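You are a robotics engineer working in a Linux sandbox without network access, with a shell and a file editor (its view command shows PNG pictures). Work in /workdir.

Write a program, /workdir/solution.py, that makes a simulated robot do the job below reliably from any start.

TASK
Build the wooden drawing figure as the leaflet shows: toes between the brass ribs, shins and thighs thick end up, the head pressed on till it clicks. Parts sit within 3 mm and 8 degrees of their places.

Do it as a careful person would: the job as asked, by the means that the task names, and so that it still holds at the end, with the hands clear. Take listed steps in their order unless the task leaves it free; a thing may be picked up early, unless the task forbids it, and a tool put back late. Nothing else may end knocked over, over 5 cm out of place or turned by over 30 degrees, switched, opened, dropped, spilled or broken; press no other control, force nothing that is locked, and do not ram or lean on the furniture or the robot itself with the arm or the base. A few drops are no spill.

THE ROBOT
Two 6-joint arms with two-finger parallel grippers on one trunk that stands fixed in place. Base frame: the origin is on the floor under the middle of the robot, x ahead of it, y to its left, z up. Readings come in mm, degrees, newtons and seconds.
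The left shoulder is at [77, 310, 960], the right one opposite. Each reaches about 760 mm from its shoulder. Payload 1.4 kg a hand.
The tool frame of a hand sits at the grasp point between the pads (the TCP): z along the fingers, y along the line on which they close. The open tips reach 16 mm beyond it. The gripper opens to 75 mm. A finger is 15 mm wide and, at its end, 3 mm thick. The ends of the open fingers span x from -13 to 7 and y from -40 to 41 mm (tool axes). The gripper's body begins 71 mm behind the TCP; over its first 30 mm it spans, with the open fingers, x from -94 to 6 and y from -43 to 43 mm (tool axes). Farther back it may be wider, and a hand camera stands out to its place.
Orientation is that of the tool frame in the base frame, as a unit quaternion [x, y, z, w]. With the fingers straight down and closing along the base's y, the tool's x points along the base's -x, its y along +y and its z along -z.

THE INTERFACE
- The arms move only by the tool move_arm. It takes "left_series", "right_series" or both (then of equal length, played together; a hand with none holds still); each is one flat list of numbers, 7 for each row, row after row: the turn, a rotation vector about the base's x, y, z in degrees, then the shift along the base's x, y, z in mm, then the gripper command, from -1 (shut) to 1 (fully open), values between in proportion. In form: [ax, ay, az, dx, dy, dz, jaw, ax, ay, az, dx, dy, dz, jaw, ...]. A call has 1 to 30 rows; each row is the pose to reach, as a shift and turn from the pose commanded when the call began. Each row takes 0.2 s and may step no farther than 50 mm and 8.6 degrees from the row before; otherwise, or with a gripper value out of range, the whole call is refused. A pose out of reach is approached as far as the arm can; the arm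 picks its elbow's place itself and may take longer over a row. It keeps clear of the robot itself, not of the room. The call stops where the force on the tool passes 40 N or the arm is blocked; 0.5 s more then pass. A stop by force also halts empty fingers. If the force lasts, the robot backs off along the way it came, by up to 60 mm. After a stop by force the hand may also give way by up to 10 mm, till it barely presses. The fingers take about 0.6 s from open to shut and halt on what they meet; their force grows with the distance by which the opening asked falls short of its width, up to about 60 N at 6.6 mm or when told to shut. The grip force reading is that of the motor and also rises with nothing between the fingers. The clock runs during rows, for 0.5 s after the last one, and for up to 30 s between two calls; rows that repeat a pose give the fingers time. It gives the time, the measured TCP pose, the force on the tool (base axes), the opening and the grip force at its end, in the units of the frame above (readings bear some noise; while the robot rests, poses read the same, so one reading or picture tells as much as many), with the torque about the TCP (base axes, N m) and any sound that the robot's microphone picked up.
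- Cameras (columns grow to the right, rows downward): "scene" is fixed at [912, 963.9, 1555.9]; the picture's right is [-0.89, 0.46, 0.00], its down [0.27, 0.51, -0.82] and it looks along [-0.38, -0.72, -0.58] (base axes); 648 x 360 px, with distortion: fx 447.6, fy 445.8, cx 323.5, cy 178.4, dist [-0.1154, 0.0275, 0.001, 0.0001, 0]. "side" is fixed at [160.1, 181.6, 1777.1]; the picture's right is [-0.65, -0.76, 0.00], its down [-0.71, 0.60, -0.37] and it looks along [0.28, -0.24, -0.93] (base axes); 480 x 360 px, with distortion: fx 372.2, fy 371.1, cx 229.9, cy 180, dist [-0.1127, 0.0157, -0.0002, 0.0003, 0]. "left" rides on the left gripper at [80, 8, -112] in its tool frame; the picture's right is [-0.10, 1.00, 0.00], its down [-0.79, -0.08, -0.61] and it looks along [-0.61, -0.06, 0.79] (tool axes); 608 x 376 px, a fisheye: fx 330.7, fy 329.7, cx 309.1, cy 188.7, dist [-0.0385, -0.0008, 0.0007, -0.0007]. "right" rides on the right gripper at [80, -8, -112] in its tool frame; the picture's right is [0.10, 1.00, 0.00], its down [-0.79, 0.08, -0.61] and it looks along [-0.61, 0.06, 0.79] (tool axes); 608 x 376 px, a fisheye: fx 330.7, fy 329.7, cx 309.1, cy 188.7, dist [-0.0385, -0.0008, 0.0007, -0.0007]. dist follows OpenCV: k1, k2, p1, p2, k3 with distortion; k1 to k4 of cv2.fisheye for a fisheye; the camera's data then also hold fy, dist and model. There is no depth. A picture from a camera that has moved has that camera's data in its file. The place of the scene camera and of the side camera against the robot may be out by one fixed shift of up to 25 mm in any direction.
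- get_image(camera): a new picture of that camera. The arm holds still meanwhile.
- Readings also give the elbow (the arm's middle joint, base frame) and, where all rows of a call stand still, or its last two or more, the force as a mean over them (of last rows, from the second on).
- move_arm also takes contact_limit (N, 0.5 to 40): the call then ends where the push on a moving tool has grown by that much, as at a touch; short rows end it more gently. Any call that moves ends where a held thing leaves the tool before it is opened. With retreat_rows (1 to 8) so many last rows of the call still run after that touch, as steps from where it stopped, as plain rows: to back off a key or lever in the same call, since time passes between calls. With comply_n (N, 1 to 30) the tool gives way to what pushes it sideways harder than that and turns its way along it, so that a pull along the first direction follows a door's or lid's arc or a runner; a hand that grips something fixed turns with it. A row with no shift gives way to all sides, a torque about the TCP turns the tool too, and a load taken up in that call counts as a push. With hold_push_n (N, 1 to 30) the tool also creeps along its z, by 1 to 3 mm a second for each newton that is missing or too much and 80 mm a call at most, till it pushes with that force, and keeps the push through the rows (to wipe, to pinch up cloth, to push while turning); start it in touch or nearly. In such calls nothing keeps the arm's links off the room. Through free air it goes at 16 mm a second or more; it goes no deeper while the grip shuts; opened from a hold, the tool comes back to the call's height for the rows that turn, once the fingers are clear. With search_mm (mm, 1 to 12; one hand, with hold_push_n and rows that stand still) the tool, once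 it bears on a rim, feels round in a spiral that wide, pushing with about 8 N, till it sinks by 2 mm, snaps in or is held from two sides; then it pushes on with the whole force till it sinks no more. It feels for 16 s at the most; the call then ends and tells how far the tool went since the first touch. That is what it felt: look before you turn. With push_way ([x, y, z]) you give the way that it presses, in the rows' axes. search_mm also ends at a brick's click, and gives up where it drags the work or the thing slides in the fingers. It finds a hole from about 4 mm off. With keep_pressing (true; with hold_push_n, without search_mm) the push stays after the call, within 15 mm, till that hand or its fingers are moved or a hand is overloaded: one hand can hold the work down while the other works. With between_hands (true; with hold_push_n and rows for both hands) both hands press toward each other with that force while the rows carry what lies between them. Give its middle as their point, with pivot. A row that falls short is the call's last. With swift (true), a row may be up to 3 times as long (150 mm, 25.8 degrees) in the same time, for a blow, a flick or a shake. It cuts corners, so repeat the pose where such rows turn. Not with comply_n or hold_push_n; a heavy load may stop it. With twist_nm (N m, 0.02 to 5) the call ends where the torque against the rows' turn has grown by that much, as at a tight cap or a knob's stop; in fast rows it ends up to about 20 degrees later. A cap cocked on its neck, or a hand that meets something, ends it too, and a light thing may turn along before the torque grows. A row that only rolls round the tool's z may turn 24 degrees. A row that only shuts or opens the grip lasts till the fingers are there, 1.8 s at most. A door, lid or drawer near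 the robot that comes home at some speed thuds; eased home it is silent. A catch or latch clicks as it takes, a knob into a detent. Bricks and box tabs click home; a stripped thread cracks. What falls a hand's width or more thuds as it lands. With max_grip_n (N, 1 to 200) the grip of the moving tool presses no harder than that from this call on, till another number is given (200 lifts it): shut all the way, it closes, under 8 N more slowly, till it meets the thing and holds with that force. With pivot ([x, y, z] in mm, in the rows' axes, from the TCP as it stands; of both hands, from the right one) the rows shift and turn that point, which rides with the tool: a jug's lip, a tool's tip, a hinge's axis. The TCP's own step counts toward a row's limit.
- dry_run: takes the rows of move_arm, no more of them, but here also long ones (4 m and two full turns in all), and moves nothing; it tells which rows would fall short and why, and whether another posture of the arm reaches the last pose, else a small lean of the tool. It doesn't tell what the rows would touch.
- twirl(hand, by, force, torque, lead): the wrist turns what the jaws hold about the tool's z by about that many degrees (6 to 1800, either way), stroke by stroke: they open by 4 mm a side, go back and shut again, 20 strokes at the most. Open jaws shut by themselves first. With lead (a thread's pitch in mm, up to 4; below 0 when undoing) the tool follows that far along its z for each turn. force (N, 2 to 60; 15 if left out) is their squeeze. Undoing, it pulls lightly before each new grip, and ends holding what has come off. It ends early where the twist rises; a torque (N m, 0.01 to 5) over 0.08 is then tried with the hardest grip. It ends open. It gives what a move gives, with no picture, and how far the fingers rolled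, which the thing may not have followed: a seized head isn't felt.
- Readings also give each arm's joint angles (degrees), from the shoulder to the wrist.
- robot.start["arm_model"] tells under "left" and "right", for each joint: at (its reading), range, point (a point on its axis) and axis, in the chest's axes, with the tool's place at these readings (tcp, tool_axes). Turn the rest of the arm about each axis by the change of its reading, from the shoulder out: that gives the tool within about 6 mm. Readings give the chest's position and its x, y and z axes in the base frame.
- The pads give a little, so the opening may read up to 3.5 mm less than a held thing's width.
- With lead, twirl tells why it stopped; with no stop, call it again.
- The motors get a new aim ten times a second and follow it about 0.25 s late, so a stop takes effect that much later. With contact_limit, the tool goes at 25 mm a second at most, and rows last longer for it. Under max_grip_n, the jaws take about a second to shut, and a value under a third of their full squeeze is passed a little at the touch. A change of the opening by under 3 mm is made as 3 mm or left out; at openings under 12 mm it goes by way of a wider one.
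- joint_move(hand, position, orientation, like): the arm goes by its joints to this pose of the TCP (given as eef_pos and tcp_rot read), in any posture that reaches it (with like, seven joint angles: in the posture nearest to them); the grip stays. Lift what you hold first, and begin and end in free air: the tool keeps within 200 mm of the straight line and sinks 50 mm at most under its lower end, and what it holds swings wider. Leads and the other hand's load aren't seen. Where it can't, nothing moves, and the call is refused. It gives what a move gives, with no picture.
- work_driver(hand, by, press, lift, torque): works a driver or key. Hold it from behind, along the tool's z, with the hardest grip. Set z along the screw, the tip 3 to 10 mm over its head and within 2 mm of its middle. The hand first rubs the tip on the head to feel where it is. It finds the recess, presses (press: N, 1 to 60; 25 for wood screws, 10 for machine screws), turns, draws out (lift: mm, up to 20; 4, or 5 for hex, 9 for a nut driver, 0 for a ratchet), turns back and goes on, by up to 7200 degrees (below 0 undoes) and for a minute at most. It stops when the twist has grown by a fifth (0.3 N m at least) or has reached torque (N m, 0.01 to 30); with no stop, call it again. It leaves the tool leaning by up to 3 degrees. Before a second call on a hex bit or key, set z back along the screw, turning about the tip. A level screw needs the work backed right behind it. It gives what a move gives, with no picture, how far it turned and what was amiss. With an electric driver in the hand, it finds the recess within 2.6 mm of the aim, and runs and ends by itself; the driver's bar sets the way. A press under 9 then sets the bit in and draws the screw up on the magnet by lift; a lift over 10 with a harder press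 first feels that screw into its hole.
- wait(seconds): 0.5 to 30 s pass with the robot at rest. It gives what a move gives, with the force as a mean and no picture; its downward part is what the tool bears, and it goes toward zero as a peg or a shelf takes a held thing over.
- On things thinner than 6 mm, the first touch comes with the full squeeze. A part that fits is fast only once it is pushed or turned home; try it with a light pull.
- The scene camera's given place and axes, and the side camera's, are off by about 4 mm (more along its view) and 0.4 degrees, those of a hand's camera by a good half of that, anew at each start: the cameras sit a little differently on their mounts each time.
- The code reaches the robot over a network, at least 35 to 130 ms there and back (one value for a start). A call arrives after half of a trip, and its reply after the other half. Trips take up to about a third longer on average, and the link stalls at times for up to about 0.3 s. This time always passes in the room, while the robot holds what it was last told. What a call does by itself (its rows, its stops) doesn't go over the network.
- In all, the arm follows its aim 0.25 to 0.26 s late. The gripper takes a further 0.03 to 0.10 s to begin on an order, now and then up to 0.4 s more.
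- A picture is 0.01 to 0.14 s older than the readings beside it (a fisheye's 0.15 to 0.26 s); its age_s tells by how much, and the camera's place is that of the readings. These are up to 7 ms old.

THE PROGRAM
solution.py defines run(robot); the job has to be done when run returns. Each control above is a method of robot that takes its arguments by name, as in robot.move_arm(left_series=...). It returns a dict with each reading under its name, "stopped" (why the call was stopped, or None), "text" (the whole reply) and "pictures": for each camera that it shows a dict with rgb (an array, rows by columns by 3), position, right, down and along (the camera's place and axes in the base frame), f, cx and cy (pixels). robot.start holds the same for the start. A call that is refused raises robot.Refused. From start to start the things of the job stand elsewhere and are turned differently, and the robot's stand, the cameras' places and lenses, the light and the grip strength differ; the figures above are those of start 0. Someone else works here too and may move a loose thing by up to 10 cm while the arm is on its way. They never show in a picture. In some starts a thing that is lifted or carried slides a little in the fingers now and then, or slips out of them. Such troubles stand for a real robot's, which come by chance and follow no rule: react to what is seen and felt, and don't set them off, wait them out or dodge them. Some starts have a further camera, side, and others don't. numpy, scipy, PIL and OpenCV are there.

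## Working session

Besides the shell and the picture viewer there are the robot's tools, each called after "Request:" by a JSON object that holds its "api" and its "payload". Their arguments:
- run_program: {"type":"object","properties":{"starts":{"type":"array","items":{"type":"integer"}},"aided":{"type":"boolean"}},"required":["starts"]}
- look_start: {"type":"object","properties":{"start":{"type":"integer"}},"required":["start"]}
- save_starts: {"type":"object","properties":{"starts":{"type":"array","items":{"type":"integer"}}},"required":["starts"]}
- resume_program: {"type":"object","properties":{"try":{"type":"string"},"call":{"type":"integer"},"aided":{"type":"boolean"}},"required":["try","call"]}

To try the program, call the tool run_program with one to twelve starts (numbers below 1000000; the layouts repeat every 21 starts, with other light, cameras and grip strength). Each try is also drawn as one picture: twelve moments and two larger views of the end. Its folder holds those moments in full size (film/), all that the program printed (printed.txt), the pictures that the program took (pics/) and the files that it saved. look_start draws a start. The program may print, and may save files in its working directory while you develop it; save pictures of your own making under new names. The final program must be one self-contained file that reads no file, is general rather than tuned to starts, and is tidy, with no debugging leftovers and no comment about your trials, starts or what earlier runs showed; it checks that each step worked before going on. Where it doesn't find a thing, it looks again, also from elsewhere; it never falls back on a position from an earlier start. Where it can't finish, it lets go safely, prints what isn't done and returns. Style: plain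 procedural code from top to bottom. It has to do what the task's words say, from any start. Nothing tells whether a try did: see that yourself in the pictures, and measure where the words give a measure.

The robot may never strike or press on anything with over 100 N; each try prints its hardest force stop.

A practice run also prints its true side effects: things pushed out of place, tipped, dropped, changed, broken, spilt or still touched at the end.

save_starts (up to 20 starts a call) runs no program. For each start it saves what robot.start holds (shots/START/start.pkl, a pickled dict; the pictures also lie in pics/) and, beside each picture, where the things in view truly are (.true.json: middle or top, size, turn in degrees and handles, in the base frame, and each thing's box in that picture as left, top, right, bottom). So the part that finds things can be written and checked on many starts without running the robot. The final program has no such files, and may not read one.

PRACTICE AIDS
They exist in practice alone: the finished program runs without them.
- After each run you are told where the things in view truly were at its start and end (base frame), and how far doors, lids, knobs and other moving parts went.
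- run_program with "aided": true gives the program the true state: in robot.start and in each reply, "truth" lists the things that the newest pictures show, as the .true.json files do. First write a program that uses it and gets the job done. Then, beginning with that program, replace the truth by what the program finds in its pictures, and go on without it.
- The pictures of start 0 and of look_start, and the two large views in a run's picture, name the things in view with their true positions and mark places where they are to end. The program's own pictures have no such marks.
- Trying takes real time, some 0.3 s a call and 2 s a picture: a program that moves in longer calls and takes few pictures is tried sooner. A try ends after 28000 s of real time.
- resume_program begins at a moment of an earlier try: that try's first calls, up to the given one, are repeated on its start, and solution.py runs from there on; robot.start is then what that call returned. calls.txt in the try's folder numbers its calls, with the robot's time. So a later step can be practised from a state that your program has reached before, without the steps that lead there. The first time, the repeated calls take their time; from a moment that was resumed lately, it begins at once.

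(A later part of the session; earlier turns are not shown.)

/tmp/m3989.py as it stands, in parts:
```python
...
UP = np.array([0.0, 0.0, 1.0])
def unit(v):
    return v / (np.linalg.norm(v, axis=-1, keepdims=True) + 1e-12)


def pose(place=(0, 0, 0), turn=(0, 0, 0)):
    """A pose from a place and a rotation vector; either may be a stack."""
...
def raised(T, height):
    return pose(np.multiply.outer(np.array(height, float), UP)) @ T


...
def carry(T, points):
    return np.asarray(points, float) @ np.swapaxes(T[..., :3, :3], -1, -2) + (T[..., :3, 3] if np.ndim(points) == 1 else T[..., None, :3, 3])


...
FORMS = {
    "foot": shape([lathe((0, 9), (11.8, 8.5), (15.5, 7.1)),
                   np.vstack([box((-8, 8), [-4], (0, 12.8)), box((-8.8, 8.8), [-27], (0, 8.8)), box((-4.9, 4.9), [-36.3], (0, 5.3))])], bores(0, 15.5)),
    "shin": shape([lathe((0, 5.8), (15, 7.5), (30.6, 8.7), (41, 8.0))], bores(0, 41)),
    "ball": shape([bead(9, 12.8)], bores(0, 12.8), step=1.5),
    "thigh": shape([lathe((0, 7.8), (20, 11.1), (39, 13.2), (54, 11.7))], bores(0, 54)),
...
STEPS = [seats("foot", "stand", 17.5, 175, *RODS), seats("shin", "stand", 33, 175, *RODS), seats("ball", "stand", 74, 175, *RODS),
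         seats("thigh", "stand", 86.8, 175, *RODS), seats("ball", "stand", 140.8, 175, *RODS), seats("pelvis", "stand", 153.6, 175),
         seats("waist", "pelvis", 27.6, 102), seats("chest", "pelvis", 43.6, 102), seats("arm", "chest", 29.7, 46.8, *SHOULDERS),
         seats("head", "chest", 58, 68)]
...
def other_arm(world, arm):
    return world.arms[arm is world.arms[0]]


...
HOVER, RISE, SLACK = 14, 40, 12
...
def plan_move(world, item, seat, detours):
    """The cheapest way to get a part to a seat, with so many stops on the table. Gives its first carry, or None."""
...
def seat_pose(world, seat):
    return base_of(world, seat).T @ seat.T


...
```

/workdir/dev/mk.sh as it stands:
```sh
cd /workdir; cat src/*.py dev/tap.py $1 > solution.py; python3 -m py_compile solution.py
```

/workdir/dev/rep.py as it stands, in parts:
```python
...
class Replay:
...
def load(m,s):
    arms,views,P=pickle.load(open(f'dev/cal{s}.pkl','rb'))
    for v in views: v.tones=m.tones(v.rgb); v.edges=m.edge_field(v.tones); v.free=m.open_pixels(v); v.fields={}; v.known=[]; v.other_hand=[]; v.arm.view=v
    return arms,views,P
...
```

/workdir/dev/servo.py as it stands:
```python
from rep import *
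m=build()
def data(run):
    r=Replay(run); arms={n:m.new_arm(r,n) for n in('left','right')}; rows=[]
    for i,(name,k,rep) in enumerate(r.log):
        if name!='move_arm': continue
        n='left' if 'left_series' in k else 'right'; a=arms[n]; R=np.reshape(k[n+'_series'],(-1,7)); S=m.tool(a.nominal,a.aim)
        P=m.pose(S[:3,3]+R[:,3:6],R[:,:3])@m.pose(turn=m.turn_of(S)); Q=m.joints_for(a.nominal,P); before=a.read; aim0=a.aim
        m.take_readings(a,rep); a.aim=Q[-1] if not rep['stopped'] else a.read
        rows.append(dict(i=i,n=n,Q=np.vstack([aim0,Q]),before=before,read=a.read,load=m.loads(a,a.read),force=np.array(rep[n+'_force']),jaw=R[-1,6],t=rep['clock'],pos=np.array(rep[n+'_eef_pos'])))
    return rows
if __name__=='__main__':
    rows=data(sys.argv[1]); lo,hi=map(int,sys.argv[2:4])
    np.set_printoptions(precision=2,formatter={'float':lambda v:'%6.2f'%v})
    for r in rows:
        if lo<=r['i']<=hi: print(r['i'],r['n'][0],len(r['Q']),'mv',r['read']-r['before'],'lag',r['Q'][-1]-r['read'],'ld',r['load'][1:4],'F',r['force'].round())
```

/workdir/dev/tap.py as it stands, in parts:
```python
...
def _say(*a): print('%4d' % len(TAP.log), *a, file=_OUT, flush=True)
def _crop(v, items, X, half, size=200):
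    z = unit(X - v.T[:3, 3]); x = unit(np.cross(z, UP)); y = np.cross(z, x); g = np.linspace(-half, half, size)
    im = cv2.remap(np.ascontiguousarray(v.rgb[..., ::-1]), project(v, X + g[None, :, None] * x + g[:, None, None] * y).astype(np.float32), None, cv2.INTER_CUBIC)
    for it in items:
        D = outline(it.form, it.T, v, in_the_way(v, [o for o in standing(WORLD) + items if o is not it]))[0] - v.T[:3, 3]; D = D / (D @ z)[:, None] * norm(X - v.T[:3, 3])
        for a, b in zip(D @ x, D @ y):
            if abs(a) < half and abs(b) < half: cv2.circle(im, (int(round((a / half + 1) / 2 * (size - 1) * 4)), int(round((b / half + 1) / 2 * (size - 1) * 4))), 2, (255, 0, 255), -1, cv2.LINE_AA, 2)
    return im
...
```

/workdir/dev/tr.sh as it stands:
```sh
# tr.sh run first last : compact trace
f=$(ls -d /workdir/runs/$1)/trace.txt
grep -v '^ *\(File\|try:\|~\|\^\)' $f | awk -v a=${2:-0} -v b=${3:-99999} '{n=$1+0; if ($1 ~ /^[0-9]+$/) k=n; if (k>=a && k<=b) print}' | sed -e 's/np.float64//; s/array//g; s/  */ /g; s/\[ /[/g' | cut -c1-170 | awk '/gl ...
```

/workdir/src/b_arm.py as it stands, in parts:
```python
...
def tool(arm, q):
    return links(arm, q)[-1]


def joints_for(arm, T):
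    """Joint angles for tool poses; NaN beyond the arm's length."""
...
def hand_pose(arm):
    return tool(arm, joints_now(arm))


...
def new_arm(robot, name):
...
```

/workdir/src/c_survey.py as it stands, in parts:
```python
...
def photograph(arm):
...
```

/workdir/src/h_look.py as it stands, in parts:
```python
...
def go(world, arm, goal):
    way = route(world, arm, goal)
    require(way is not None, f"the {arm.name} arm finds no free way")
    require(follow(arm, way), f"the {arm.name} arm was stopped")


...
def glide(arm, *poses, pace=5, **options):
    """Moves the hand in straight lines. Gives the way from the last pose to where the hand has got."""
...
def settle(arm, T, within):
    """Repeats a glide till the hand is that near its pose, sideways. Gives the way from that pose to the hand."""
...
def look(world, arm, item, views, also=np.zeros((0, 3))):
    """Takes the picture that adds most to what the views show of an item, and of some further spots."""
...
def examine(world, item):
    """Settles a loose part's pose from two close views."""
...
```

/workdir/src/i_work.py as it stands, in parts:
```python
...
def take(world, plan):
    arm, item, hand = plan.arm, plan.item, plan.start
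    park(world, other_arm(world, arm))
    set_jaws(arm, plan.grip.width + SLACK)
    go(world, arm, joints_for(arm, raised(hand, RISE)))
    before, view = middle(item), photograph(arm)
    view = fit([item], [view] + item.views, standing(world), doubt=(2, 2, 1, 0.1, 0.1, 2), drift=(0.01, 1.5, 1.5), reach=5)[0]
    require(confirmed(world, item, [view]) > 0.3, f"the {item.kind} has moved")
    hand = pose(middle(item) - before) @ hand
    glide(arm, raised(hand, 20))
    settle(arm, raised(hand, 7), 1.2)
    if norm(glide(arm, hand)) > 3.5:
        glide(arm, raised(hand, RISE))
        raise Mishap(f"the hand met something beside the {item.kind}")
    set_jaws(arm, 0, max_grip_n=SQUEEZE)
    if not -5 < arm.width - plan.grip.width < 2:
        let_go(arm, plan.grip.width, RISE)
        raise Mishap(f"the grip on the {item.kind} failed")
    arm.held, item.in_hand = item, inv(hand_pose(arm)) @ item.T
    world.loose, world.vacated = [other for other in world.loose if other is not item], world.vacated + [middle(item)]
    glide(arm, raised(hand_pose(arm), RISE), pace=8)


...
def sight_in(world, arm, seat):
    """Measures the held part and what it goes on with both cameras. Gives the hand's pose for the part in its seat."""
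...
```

View /tmp/v.png

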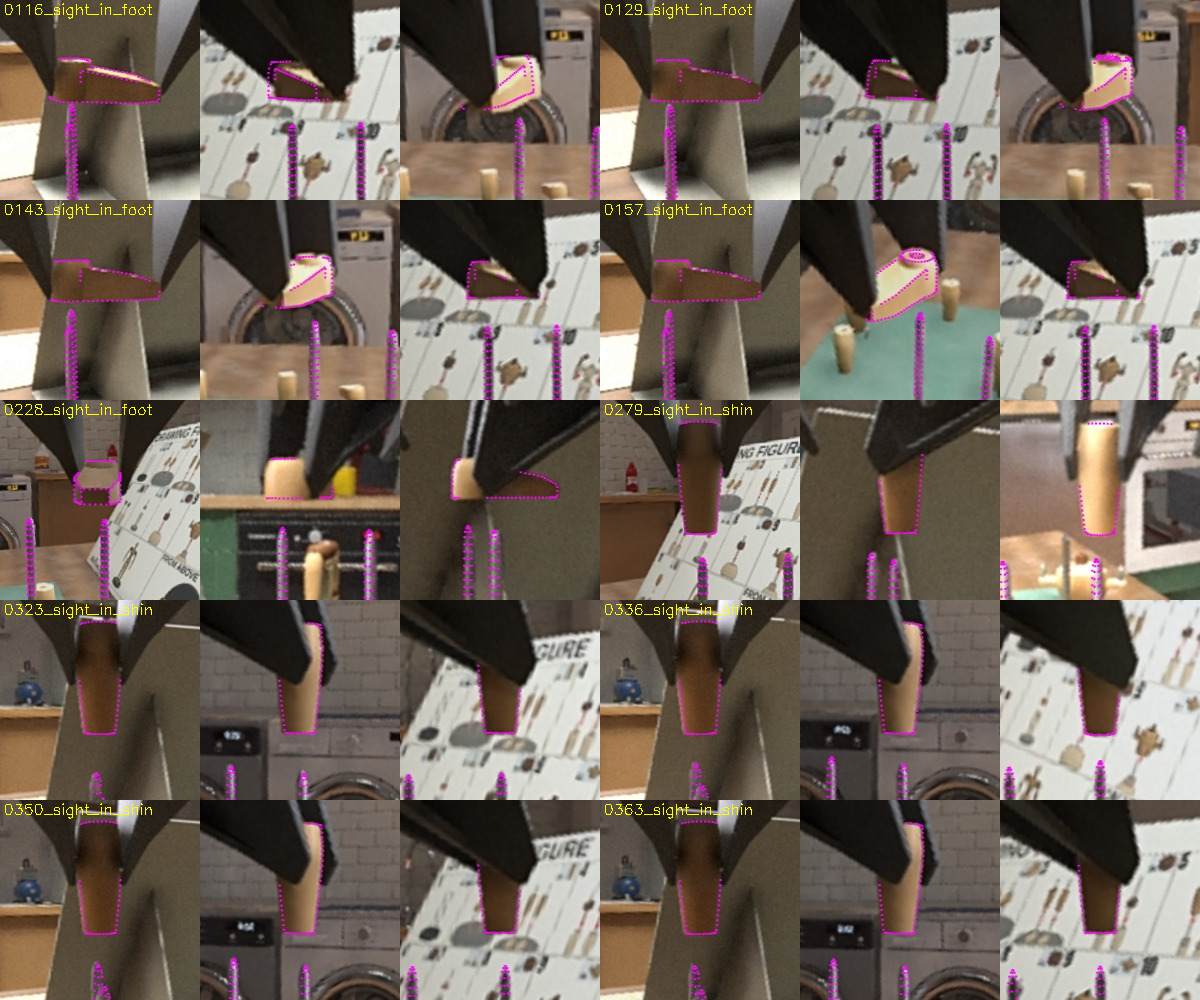

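```bash
cd /workdir; cat >> dev/tap.py <<'E'
def _load(robot, path):
    global WORLD
    WORLD = w = _pickle.load(open(path, 'rb'))
    for it in w.mats + w.leaflets + w.fixed + [w.stand] + w.built + w.loose + [a.held for a in w.arms if a.held]: it.form = FORMS[it.kind]
    for a in w.arms: a.robot = robot
    return w
E
cat > dev/t_cap.py <<'E'


def _run(robot):
    world = _load(robot, '/workdir/runs/016_start3/w0295.pkl')
    item = [i for i in world.loose if i.kind == 'shin'][0]; seat = STEPS[1][1]
    examine(world, item); plan = plan_move(world, item, seat, 0); take(world, plan); arm = plan.arm; helper = other_arm(world, arm)
    go(world, arm, joints_for(arm, raised(plan.end, seat.lift + HOVER)))
    hand = sight_in(world, arm, seat); hover = raised(hand, seat.lift + HOVER)
    glide(arm, hover); item.T = hand_pose(arm) @ item.in_hand
    v0 = photograph(arm); tip = carry(seat_pose(world, seat), (0, 0, seat.lift))
    look(world, helper, item, [v0], np.tile(tip, (60, 1)) + np.random.default_rng(0).normal(size=(60, 3)) * 3)
    out = unit((tip - arm.base[:3, 3]) * (1, 1, 0)); side = np.cross(UP, out); rows = []
    for a, b in [(0, 0), (1, 0), (2, 0), (-1, 0), (-2, 0), (0, 1), (0, 2), (0, -1), (0, -2), (0, 0)]:
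        h = pose(a * out + b * side) @ hand; _say('offset', a, b)
        glide(arm, raised(h, seat.lift + 7)); settle(arm, raised(h, seat.lift + 2), 0.7); ims = []
        for z in (None, -2, -5, -8, -11):
            if z: glide(arm, raised(h, seat.lift + z), pace=3); _say('  F', TAP.log[-1][2]['left_mean force'])
            if z in (None, -11):
                ims += [_crop(photograph(x), [], tip + 3 * UP, 12, 150) for x in (arm, helper)]
        rows.append(np.hstack(ims)); glide(arm, raised(h, seat.lift + HOVER))
    cv2.imwrite('cap.png', np.vstack([np.hstack(rows[k:k + 2]) for k in range(0, 10, 2)]))
E
sh dev/mk.sh dev/t_cap.py; sed -n 293,298p runs/016_start3/calls.txt; ls runs/016_start3/w*
```

```text
293 668.5 s move_arm
294 669.5 s wait
295 669.6 s get_image
296 677.1 s move_arm
297 678.1 s move_arm
298 682.0 s move_arm
runs/016_start3/w0088.pkl
runs/016_start3/w0176.pkl
runs/016_start3/w0200.pkl
runs/016_start3/w0247.pkl
runs/016_start3/w0295.pkl
```

Request:
{"api": "resume_program", "payload": {"try": "016_start3", "call": 295}}

```text
start 3: the program ran to its end; ended at 708 s after 16 calls; force stops 0; side effects: none; picture: runs/017_start3/film.png
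truly, at the start (base frame, mm): figure stand middle [486.0, -14.0, 817.0], turned -21.0 degrees; wooden foot middle [422.0, 196.0, 747.0], turned 28.0 degrees; wooden foot middle [495.0, 381.0, 738.0], turned -157.0 degrees; wooden shin middle [360.0, 185.0, 759.0], turned -90.0 degrees; wooden shin middle [430.0, 305.0, 759.0], turned -90.0 degrees; small joint ball middle [295.0, -51.0, 736.0], turned 19.0 degrees; small joint ball middle [312.0, 27.0, 736.0], turned 39.0 degrees; wooden thigh middle [500.0, 185.0, 766.0], turned -90.0 degrees; wooden thigh middle [346.0, 260.0, 766.0], turned 41.0 degrees; small joint ball middle [572.0, 130.0, 736.0], turned 111.0 degrees; small joint ball middle [280.0, 192.0, 736.0], turned -16.0 degrees; wooden pelvis middle [381.0, -256.0, 790.0], turned 10.0 degrees; large waist ball middle [414.0, -355.0, 747.0], turned -140.0 degrees; wooden chest middle [336.0, -324.0, 768.0], turned -33.0 degrees; wooden arm middle [485.0, -355.0, 811.0], turned -103.0 degrees; wooden arm middle [497.0, -302.0, 811.0], turned 77.0 degrees
truly, at the end (base frame, mm): figure stand middle [486.0, -14.0, 817.0], turned -21.0 degrees; wooden foot middle [464.0, -21.0, 756.0], turned -20.0 degrees; wooden foot middle [498.0, -33.0, 756.0], turned -21.0 degrees; wooden shin middle [469.0, -8.0, 784.0], turned -72.0 degrees; wooden shin middle [430.0, 305.0, 759.0], turned -90.0 degrees; small joint ball middle [295.0, -51.0, 736.0], turned 19.0 degrees; small joint ball middle [312.0, 27.0, 736.0], turned 39.0 degrees; wooden thigh middle [500.0, 185.0, 766.0], turned -90.0 degrees; wooden thigh middle [346.0, 259.0, 766.0], turned 41.0 degrees; small joint ball middle [572.0, 130.0, 736.0], turned 111.0 degrees; small joint ball middle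 [280.0, 192.0, 736.0], turned -16.0 degrees; wooden pelvis middle [381.0, -256.0, 790.0], turned 10.0 degrees; large waist ball middle [414.0, -355.0, 747.0], turned -140.0 degrees; wooden chest middle [336.0, -324.0, 768.0], turned -33.0 degrees; wooden arm middle [485.0, -355.0, 811.0], turned -103.0 degrees; wooden arm middle [497.0, -302.0, 811.0], turned 77.0 degrees
                              ~~~~^^^^^^^^^^^^^
  File "solution.py", line 1453, in g
    try: r = f(*a, **k)
             ~^^^^^^^^^
  File "solution.py", line 1275, in take
    raise Mishap(f"the hand met something beside the {item.kind}")
<run_path>.Mishap: the hand met something beside the shin
```

```bash
cd /workdir; sh dev/tr.sh 017_start3 | head; head -4 runs/017_start3/calls.txt; python3 - <<'E'
import pickle,numpy as np
A=pickle.load(open('/workdir/runs/016_start3/log.pkl','rb')); B=pickle.load(open('/workdir/runs/017_start3/log.pkl','rb'))
for k in range(0,16):
    a,b=A[295+k],B[k]; print(a[0],b[0],a[2].get('clock'),b[2].get('clock'),a[2].get('left_eef_pos'),b[2].get('left_eef_pos'),a[2].get('right_eef_pos'),b[2].get('right_eef_pos'))
E
```

```text
 9 examine shin conf 0.72 [423.1 300.1 735.6] tilt 0.3 hd -7.6 low 1.2 [72 75]
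 9 take shin left pitch 60>60 w 17.4 stop 58 cost 1.6 seat [489. -24. 790.9]
 13 take shin conf 0.68 [423.9 300. 736.5] tilt 0.0 hd -7.7 low 2.1 [70]
     | 788.3 [0.3 0. -1.3] | 775.3 [0.4 0.4 0.8] | 768.3 [-2.9 -0.7 -2.2] | 808.3 [0. -0.2 0.1]
 17 Traceback (most recent call last):
 examine(world, item); plan = plan_move(world, item, seat, 0); take(world, plan); arm = plan.arm; helper = other_arm(world, arm)
 raise Mishap(f"the hand met something beside the {item.kind}")
<run_path>.Mishap: the hand met something beside the shin

 17 real 15 cpu 5 {'route': 1, 'photograph': 0, 'look': 0, 'search': 0, 'fit': 0, 'confirmed': 0, 'plan_move': 3, 'glide': 0, 'take': 0}
1 4.6 s move_arm
2 8.5 s move_arm
3 12.5 s move_arm
4 13.7 s wait
get_image start None 669.6 None [225.4, 508.4, 1001.0] None [415.9, 7.7, 834.4]
move_arm move_arm 677.1 676.8 [225.4, 508.2, 1000.9] [225.4, 508.3, 1001.0] [237.5, -520.5, 998.8] [237.9, -521.1, 998.9]
move_arm move_arm 678.1 677.7 [225.3, 508.3, 1000.9] [225.3, 508.4, 1001.0] [237.5, -520.7, 998.8] [237.8, -521.3, 999.0]
move_arm move_arm 682.0 681.6 [434.9, 304.7, 811.5] [434.6, 305.3, 810.8] [237.5, -520.8, 999.1] [237.8, -521.5, 999.3]
wait wait 683.1 682.7 [434.9, 304.7, 811.4] [434.5, 305.3, 810.8] [237.5, -520.8, 999.2] [237.8, -521.5, 999.3]
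get_image get_image None None None None None None
move_arm move_arm 688.6 688.1 [427.4, 329.1, 803.5] [426.9, 328.7, 803.0] [237.6, -521.0, 999.5] [237.9, -521.5, 999.8]
wait wait 689.6 689.2 [427.4, 329.2, 803.5] [426.9, 328.8, 803.0] [237.6, -521.0, 999.6] [237.9, -521.5, 999.9]
get_image get_image None None None None None None
move_arm move_arm 695.2 694.1 [427.5, 329.4, 803.5] [427.1, 329.0, 803.0] [237.7, -521.1, 999.9] [237.9, -521.6, 1000.2]
move_arm move_arm 698.0 697.2 [425.0, 307.1, 802.8] [425.4, 305.3, 803.7] [237.7, -521.1, 1000.2] [237.8, -521.5, 1000.6]
wait wait 699.1 698.2 [424.9, 307.1, 802.7] [425.3, 305.3, 803.7] [237.7, -521.1, 1000.3] [237.8, -521.5, 1000.7]
get_image get_image None None None None None None
move_arm move_arm 701.4 700.5 [427.3, 309.1, 782.4] [427.9, 306.0, 783.4] [237.7, -521.1, 1000.4] [237.8, -521.6, 1000.8]
move_arm move_arm 703.6 702.7 [428.2, 306.6, 772.3] [428.0, 306.4, 772.5] [237.7, -521.1, 1000.5] [237.8, -521.6, 1000.9]
move_arm move_arm 705.2 704.3 [426.2, 307.4, 763.3] [424.5, 306.5, 762.8] [237.7, -521.2, 1000.6] [237.8, -521.6, 1001.0]
```

```bash
cd /workdir; python3 dev/servo.py 016_start3 307 312 | cut -c1-140;  python3 dev/servo.py 016_start3 323 327| cut -c1-170; python3 dev/servo.py 016_start3 363 370| cut -c1-170;python3 dev/servo.py 016_start3 228 240| cut -c1-170; python3 - <<'E'
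import pickle,numpy as np,sys
sys.path.insert(0,'/workdir/dev')
from servo import *
R=data('016_start3'); L=Replay('016_start3').log
for r in R:
    if 228<=r['i']<=236: 
        J=np.array(L[r['i']][2]['right_joint angles'])[[0,1,3,4,5,6]]; print(J,(r['read']).round(2))
E
```

```text
308 l 9 mv [  0.08   4.45  -0.47  -3.62  -0.30  -0.06] lag [  0.05   0.35  -0.24  -1.04  -0.42  -0.85] ld [  7.87   3.52   0.55] F [ -2.00  
309 l 9 mv [ -0.43   2.09   0.61  -3.82  -0.14  -1.40] lag [ -0.15   0.74   0.24  -0.34  -0.25   0.10] ld [  7.94   3.32   0.57] F [ -0.00  
310 l 6 mv [  0.38   2.04  -0.58   0.00   0.50   1.02] lag [  0.13   0.48  -0.09  -1.33   0.18   0.21] ld [  8.04   3.16   0.54] F [ -2.00  
311 l 8 mv [ -0.10  -0.06   0.26  -1.44  -0.10  -0.32] lag [  0.23   0.53  -0.35   0.11   0.29   0.53] ld [  8.04   3.17   0.56] F [ -2.00  
312 l 10 mv [ -0.05  -8.34  -0.66   9.66   0.02   0.25] lag [  0.13  -0.88  -0.11  -0.18   0.15  -0.11] ld [  7.67   3.89   0.55] F [  0.00 
323 l 7 mv [  0.44   0.65   1.11  -1.65   0.64   0.04] lag [  0.09   0.90   0.12  -0.36   0.13  -0.37] ld [ 10.16   6.45   1.31] F [ -0.00   0.00   1.00]
324 l 6 mv [ -0.39   0.78  -0.09  -0.29  -0.50  -0.34] lag [ -0.16   0.71   0.50  -0.85  -0.31  -0.11] ld [ 10.24   6.41   1.31] F [ -1.00   0.00   2.00]
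325 l 8 mv [  0.06   0.34   1.17  -2.01   0.18   0.23] lag [ -0.17   1.12   0.80  -1.25   0.40   0.31] ld [ 10.23   6.36   1.31] F [ -1.00   2.00   3.00]
326 l 8 mv [  0.04  -1.57  -1.66   3.38   0.19   0.14] lag [ -0.19  -1.06  -0.96   1.19   0.34   0.28] ld [ 10.14   6.48   1.31] F [  1.00  -0.00  -2.00]
363 l 6 mv [ -0.25   0.76   0.76  -1.35  -0.15   0.06] lag [ -0.42   0.64   0.67  -0.95  -0.91   0.38] ld [ 10.20   6.44   1.30] F [ -0.00  -1.00   1.00]
364 l 6 mv [ -0.38   0.07   1.27  -1.73  -0.88   0.24] lag [ -0.24   0.77   0.14  -0.49  -0.50   0.27] ld [ 10.16   6.39   1.31] F [  0.00   1.00   1.00]
365 l 5 mv [  0.30   0.14  -0.39   0.61   0.25  -0.22] lag [  0.25   0.76  -0.62   0.47   0.58  -0.22] ld [ 10.18   6.40   1.30] F [ -4.00   3.00  -1.00]
366 l 5 mv [  0.19  -0.18  -0.32  -0.33   0.57   0.11] lag [  0.16  -0.95  -0.42  -0.54   0.29   0.25] ld [ 10.19   6.43   1.32] F [ -1.00   0.00  -2.00]
367 l 6 mv [ -0.38   0.25   0.17   0.54  -0.52   0.05] lag [ -0.19   0.75   0.51   0.23  -0.42   0.22] ld [ 10.20   6.40   1.30] F [  0.00   1.00   1.00]
368 l 5 mv [  0.32  -0.14   0.20  -0.44   0.27   0.01] lag [  0.13  -1.03   0.34  -0.61   0.30  -0.37] ld [ 10.18   6.40   1.31] F [  2.00  -1.00  -0.00]
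369 l 8 mv [  0.02   0.52   0.67  -2.27  -0.04  -0.04] lag [  0.08   1.27   0.63  -0.35   0.30  -0.45] ld [ 10.22   6.37   1.32] F [ -2.00   1.00   3.00]
370 l 8 mv [  0.03  -1.58  -1.71   4.16   0.02  -0.10] lag [  0.03  -0.97  -1.11   1.18   0.31  -0.41] ld [ 10.12   6.48   1.31] F [ -0.00   0.00  -2.00]
228 r 6 mv [ -0.16   1.11  -0.02  -0.80  -0.94  -0.63] lag [ -0.36   0.80  -0.80  -0.55  -0.89  -0.56] ld [ 10.16   6.37   1.10] F [ -5.00  -2.00   0.00]
229 r 6 mv [ -0.19   0.45   0.66  -0.91  -0.52  -0.19] lag [ -0.35   0.71   0.35  -0.44  -0.78  -0.59] ld [ 10.18   6.33   1.09] F [  0.00   0.00   2.00]
230 r 5 mv [ -0.14  -0.22  -0.00   0.28   0.37  -0.16] lag [ -0.21  -1.02  -0.79   0.62   0.32  -0.47] ld [ 10.15   6.33   1.09] F [  1.00   1.00  -3.00]
231 r 5 mv [  0.40   0.13  -0.30  -0.42  -0.15   0.34] lag [  0.15   0.78  -0.71  -0.44  -0.69   0.15] ld [ 10.19   6.35   1.10] F [ -3.00  -2.00  -0.00]
232 r 5 mv [ -0.29   0.04   0.42   0.46  -0.32  -0.23] lag [ -0.18   0.73   0.20   0.56  -0.50  -0.40] ld [ 10.16   6.32   1.08] F [  1.00  -0.00   2.00]
233 r 6 mv [  0.25  -0.19  -0.47  -0.39   0.28  -0.30] lag [  0.20  -0.99  -0.47  -0.47   0.50  -0.09] ld [ 10.18   6.36   1.10] F [  3.00   0.00  -0.00]
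234 r 9 mv [  0.10   0.73   1.98  -2.33   0.11   0.54] lag [  0.15   0.96  -0.09  -0.03   0.46   0.14] ld [ 10.18   6.26   1.10] F [  0.00  -1.00   2.00]
235 r 8 mv [  0.03   2.02   1.34  -3.05   0.03  -0.12] lag [  0.09   0.74   0.36  -0.65   0.42  -0.43] ld [ 10.31   6.12   1.09] F [  1.00  -0.00   2.00]
236 r 11 mv [  0.01   2.84   2.98  -5.98   0.07  -0.05] lag [  0.08   0.82   0.46  -0.86   0.34  -0.41] ld [ 10.42   5.86   1.10] F [ -1.00  -1.00   2.00]
237 r 11 mv [  0.14   3.54   2.31  -6.03   0.11   0.15] lag [ -0.02   0.97   0.24  -0.62   0.19  -0.49] ld [ 10.55   5.54   1.10] F [  1.00  -1.00   3.00]
238 r 11 mv [  0.04   4.27   1.00  -5.11  -0.01  -0.12] lag [ -0.11   0.94   0.29  -0.83  -0.84  -0.41] ld [ 10.74   5.22   1.10] F [ -0.00  -0.00   2.00]
239 r 8 mv [  0.02   0.04   0.14  -0.49  -0.07   0.00] lag [ -0.13   0.90   0.15  -0.34  -0.77  -0.41] ld [ 10.73   5.21   1.10] F [ -0.00  -1.00   2.00]
240 r 19 mv [ -0.23 -14.30 -10.80  25.23  -0.12  -0.14] lag [ -0.09  -0.99  -0.94   0.95  -0.86  -0.46] ld [ 10.11   6.41   1.10] F [ -0.00   0.00  -2.00]
[ 24.8  25.8  96.7   9.6  58.  -31.8] [ 24.82  25.9   96.54   9.67 -32.07 -31.89]
[ 24.6  26.3  97.3   8.8  57.4 -32.1] [ 24.64  26.35  97.2    8.76 -32.59 -32.08]
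[ 24.5  26.1  97.1   9.2  57.8 -32.3] [ 24.5   26.13  97.2    9.04 -32.21 -32.23]
[ 24.9  26.2  96.9   8.7  57.6 -31.9] [ 24.9   26.27  96.9    8.62 -32.37 -31.89]
[ 24.6  26.3  97.3   9.1  57.2 -32.2] [ 24.6   26.31  97.32   9.08 -32.69 -32.13]
[ 24.8  26.1  96.9   8.7  57.6 -32.4] [ 24.85  26.12  96.85   8.69 -32.4  -32.42]
[ 24.9  26.8  98.9   6.4  57.7 -31.9] [ 24.95  26.84  98.83   6.36 -32.29 -31.88]
[ 25.   28.9 100.2   3.4  57.8 -32. ] [ 24.98  28.86 100.17   3.31 -32.26 -32.  ]
[ 25.   31.6 103.3  -2.8  57.8 -32. ] [ 25.    31.71 103.16  -2.66 -32.19 -32.05]
```

```bash
cd /workdir; cat > /tmp/s.py <<'E'
import sys; sys.path.insert(0,'/workdir/dev')
from servo import *
def JA(L,r):
    J=np.array(L[r['i']][2][('left' if r['n']=='left' else 'right')+'_joint angles'])[[0,1,3,4,5,6]]
    if r['n']=='left': J=J*(-1,1,1,1,-1,-1)+(0,0,0,0,90,0)
    else: J=J-(0,0,0,0,90,0)
    return J
for run in ('015_start12','016_start3'):
    R=data(run); L=Replay(run).log; a={n:m.new_arm(Replay(run),n) for n in('left','right')}
    print(JA(L,R[5]),R[5]['read'])
    D=np.array([JA(L,r)-r['read'] for r in R]); P=np.array([m.tool(a[r['n']].nominal,JA(L,r))[:3,3]-r['pos'] for r in R]); print('joint diff',D.mean(0),D.std(0),'pos diff',P.mean(0),P.std(0))
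    if run[:3]=='015':
        f=lambda v:' '.join('%4d'%round(x*100) for x in v)
        S=R[2:26]
        for j in(1,2,3): print(f([r['Q'][-1,j]-JA(L,r)[j] for r in S]))
        for j in(1,2,3): print(f([r['read'][j]-JA(L,r)[j] for r in S]))
        print(f(P[2:26,0]));print(f(P[2:26,2]))
        print([ (L[i][2]['left_eef_pos'],L[i][2]['left_tcp_rot']) for i in range(27,31)])
E
python3 /tmp/s.py
```

```text
[-19.6   4.7 111.2  13.8  -0.1   0.1] [-19.63   4.82 111.05  13.85  -0.28   0.07]
joint diff [-0.01 -0.06  0.01  0.05  0.01  0.02] [0.04 0.05 0.08 0.09 0.07 0.04] pos diff [-0.2  -0.04  0.3 ] [0.2  0.29 0.31]
  81   86   71   76   82   77   72   68   73   69   64   70   66   62   68   64   60   57   63   59   66   63   49   56
  46   64   62   60   38   45   63   80   57   65   72   59   56   53   70   67   74   90   87   73   70   66   82   68
 -78 -100  -83 -106  -79  -82  -95 -108 -100  -93  -86  -89  -82  -75  -98  -91  -94  -97 -100  -93  -96  -89  -92  -95
   2    2   11   12   10   -1    8    3    4    9    5   12    9    5    5    4    5    8   15    2    3    9    3    5
  16   16   -1  -15  -10    4   -2   -1    0    1   -1   -5   -3   -4   -2    6    0   -2   -4    0    2   11    3   -8
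 -24  -24   -4    5    0   -3   -5   -2   -4  -10    6   -7    4   -1   -3  -10   -5    4   -1   -2   -5  -26   -6    2
 -12  -12  -13  -58  -49   -8   -4  -10  -18  -24   21  -53  -17   -9   -9   -4  -32  -18  -11  -13   -5  -43    2  -41
  68   68   58   -2    3   13   36    9   21   48   46   30   58    6   16   44   24   55   80    8   24   72   28   -6
[([480.6, 151.0, 962.2], [0.154, 0.892, -0.071, 0.419]), ([480.5, 151.0, 962.0], [0.154, 0.892, -0.071, 0.419]), ([480.5, 151.0, 961.9], [0.154, 0.892, -0.071, 0.419]), ([480.4, 150.8, 1001.0], [0.155, 0.896, -0.07, 0.41])]
[-33.1   8.5 109.2  13.1   7.8   9. ] [-33.09   8.56 109.1   13.15   7.79   9.  ]
joint diff [-0.   -0.04  0.01  0.04 -0.01 -0.01] [0.04 0.07 0.11 0.12 0.07 0.08] pos diff [-0.13 -0.03  0.19] [0.24 0.3  0.28]
```

```bash
cd /workdir; sed -i 's/if norm(glide(arm, hand)) > 3.5:/if norm(glide(arm, hand)) > 6:/' src/i_work.py; sh dev/mk.sh dev/t_cap.py
```

```text
(no output)
```

Request:
{"api": "resume_program", "payload": {"try": "016_start3", "call": 295}}

```text
start 3: the program ran to its end; ended at 948 s after 209 calls; force stops 0; side effects: fig shin is still touched; picture: runs/018_start3/film.png
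truly, at the start (base frame, mm): figure stand middle [486.0, -14.0, 817.0], turned -21.0 degrees; wooden foot middle [422.0, 196.0, 747.0], turned 28.0 degrees; wooden foot middle [495.0, 381.0, 738.0], turned -157.0 degrees; wooden shin middle [360.0, 185.0, 759.0], turned -90.0 degrees; wooden shin middle [430.0, 305.0, 759.0], turned -90.0 degrees; small joint ball middle [295.0, -51.0, 736.0], turned 19.0 degrees; small joint ball middle [312.0, 27.0, 736.0], turned 39.0 degrees; wooden thigh middle [500.0, 185.0, 766.0], turned -90.0 degrees; wooden thigh middle [346.0, 260.0, 766.0], turned 41.0 degrees; small joint ball middle [572.0, 130.0, 736.0], turned 111.0 degrees; small joint ball middle [280.0, 192.0, 736.0], turned -16.0 degrees; wooden pelvis middle [381.0, -256.0, 790.0], turned 10.0 degrees; large waist ball middle [414.0, -355.0, 747.0], turned -140.0 degrees; wooden chest middle [336.0, -324.0, 768.0], turned -33.0 degrees; wooden arm middle [485.0, -355.0, 811.0], turned -103.0 degrees; wooden arm middle [497.0, -302.0, 811.0], turned 77.0 degrees
truly, at the end (base frame, mm): figure stand middle [486.0, -14.0, 817.0], turned -21.0 degrees; wooden foot middle [464.0, -21.0, 756.0], turned -20.0 degrees; wooden foot middle [498.0, -33.0, 756.0], turned -21.0 degrees; wooden shin middle [469.0, -8.0, 784.0], turned -72.0 degrees; wooden shin middle [503.0, -21.0, 939.0], turned -52.0 degrees; small joint ball middle [295.0, -51.0, 736.0], turned 19.0 degrees; small joint ball middle [312.0, 27.0, 736.0], turned 39.0 degrees; wooden thigh middle [500.0, 185.0, 766.0], turned -90.0 degrees; wooden thigh middle [346.0, 259.0, 766.0], turned 41.0 degrees; small joint ball middle [572.0, 130.0, 736.0], turned 111.0 degrees; small joint ball middle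 [280.0, 192.0, 736.0], turned -16.0 degrees; wooden pelvis middle [381.0, -256.0, 790.0], turned 10.0 degrees; large waist ball middle [414.0, -355.0, 747.0], turned -140.0 degrees; wooden chest middle [336.0, -324.0, 768.0], turned -33.0 degrees; wooden arm middle [485.0, -355.0, 811.0], turned -103.0 degrees; wooden arm middle [497.0, -302.0, 811.0], turned 77.0 degrees
```

```bash
cd /workdir; grep -v ' F ' runs/018_start3/trace.txt > /tmp/t.txt; mkdir -p runs/tmp; cp /tmp/t.txt runs/tmp/trace.txt; sed -i 's/s=s" | "$5" "$7" "$8" "$9/s=s" | "int($5)" "$7" "$8" "$9/' dev/tr.sh; sed -i 's/cut -c1-170 | awk/cut -c1-175 | awk/' dev/tr.sh; sh dev/tr.sh tmp
```

```text
 9 examine shin conf 0.73 [422.8 300. 736. ] tilt 0.4 hd -6.4 low 1.5 [72 76]
 9 take shin left pitch 60>60 w 17.4 stop 58 cost 1.6 seat [489. -24. 790.9]
 13 take shin conf 0.67 [423.8 300.5 736.4] tilt 0.0 hd -6.3 low 2.0 [70]
     | 788 [-1.5 -0.5 -1.6] | 775 [-1.3 -0.6 0. | 775 [-2.6 -1.3 -1.8] | 775 [2.8 1. 1.1] | 775 [-2.7 -1.3 -2. | 775 [0.7 -0. 0.2] | 768 [-0.7 0.2 -1.2] | 806 [0.5 0.2 -0.5]
 22 width 17.0
 32 sight_in stand conf 0.57 [477.2 -18.9 726.8] tilt 0.0 hd -20.6 low 1.3 [48 61 59]
 32 sight_in shin conf 0.64 [496.9 -27.8 918.8] tilt 1.5 hd 30.4 low 193.3 [65 66 70]
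 32 in hand [-0.1 0.4 1.2] [-5.2 -0.4 -3.9] fix [-2.3 2. -2.9] [1.2 1. 0.1]
     | 946 [-1.3 0.2 -2.9]
 38 offset 0 0
     | 939 [0.2 -0.6 2.1] | 934 [-1. 0.2 -2.3] | 934 [-0.8 0.8 -2. | 934 [-0.1 0.5 0.6] | 930 [0.4 0.2 1.9] | 927 [0.4 -0.2 -0.8] | 924 [-0.4 0.1 -1.3] | 921 [0.6 -0. 1.2] | 946 [-0.3 0.7 -0.9]
 55 offset 1 0
     | 939 [0.2 0.6 0.1] | 934 [1. 0.7 1.4] | 934 [-0.6 -0.2 -2. | 930 [-0.3 -0.4 -0.2] | 927 [0.2 0.2 1. | 924 [-1.1 -0.1 0.7] | 921 [0.3 0.8 -0.9] | 946 [0.4 0.4 0.5]
 71 offset 2 0
     | 939 [-0.7 -0.8 -0.3] | 934 [-0. -0.8 0.4] | 934 [-0.1 0.9 -0.4] | 934 [-0.8 0.7 -2.2] | 934 [0. 0.2 -0.1] | 930 [0.5 -1.1 1.7] | 927 [1. -1.6 4.2] | 924 [1.8 -2.6 7.1] | 921 [2.9 -2.4 9.6] | 946 [-0. 0.6 -1.6]
 89 offset -1 0
     | 939 [-0.2 -0.8 1.2] | 934 [-1.4 0.1 -1.4] | 934 [1.9 -0.5 1. | 934 [-0.7 0.4 -1.9] | 934 [-0.3 1.3 -1.3] | 934 [-0.3 0.5 -1. | 930 [0.1 -0.3 1.4] | 927 [0.5 -0.5 -0.2] | 924 [0.7 -0.3 1.4] | 921 [0.2 -0.5 1.3] | 946 [-0.3 0.1 -0.8]
 108 offset -2 0
     | 939 [0.7 -0.4 -1.5] | 934 [-0.5 0.2 0. | 930 [0.2 0. 1.1] | 927 [1.1 0.2 1.3] | 924 [0.8 -0.4 2.5] | 921 [0.4 -1. 0.9] | 946 [0.4 0.2 -0.5]
 123 offset 0 1
     | 939 [-0.6 -0.9 -0.9] | 934 [-0.7 0.2 -0.8] | 934 [-0.9 1.2 -1.4] | 934 [0.5 0.5 0.4] | 930 [-0.6 -0.3 -2.2] | 927 [-0.5 -0. -0.4] | 924 [-0.8 0.2 0.5] | 921 [-0.3 0.4 -0.7] | 946 [-0.6 0.2 0.5]
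 140 offset 0 2
     | 939 [-0.9 0.4 -0.1] | 934 [0.4 -0.6 -0.9] | 934 [-0.8 1.2 -2.3] | 934 [0.8 -0.3 0.3] | 934 [-0.5 0.8 -0.4] | 934 [0.9 -1. 1.6] | 930 [-0.4 -0.1 0.4] | 927 [-0.8 -0.1 0.2] | 924 [-0.2 -1. 0.4] | 921 [-0. -0.8 0.3] | 946 [0.4 -0.1 -0.2]
 159 offset 0 -1
     | 939 [1.6 1.7 0.2] | 934 [-0.8 0.2 -0.8] | 934 [-1.1 0.3 -0.7] | 934 [-0.5 1.4 -1.7] | 934 [0. 1. -1.1] | 934 [1.5 -0.7 3.1] | 930 [-0.2 -1.9 0.5] | 927 [0. 1.1 -1.1] | 924 [0. 0.4 -0.3] | 921 [0.1 0.1 1.5] | 946 [0.4 0.2 -0.7]
 178 offset 0 -2
     | 939 [-0.4 -0.4 0.5] | 934 [-0.8 0. -1.1] | 934 [0.6 -0.5 1.2] | 934 [0.1 0.4 0.4] | 930 [0.4 -1.5 1. | 927 [1. -0.4 3.2] | 924 [1.6 -0.5 5.7] | 921 [1. 1.5 -1.9] | 946 [0.9 0.7 -0.3]
 195 offset 0 0
     | 939 [-1.1 1.1 -1.6] | 934 [-0.5 -0. -0.6] | 930 [-0.4 -0.1 -0.1] | 927 [0.4 0. 0.1] | 924 [-0.2 0. -0.4] | 921 [-0.5 0. -0.4] | 946 [0.3 0.1 0.5]
 210 real 142 cpu 9 {'route': 1, 'photograph': 2, 'look': 1, 'search': 0, 'fit': 0, 'confirmed': 0, 'plan_move': 3, 'glide': 1, 'take': 0, 'sight_in': 1}
```

View /workdir/runs/018_start3/cap.png

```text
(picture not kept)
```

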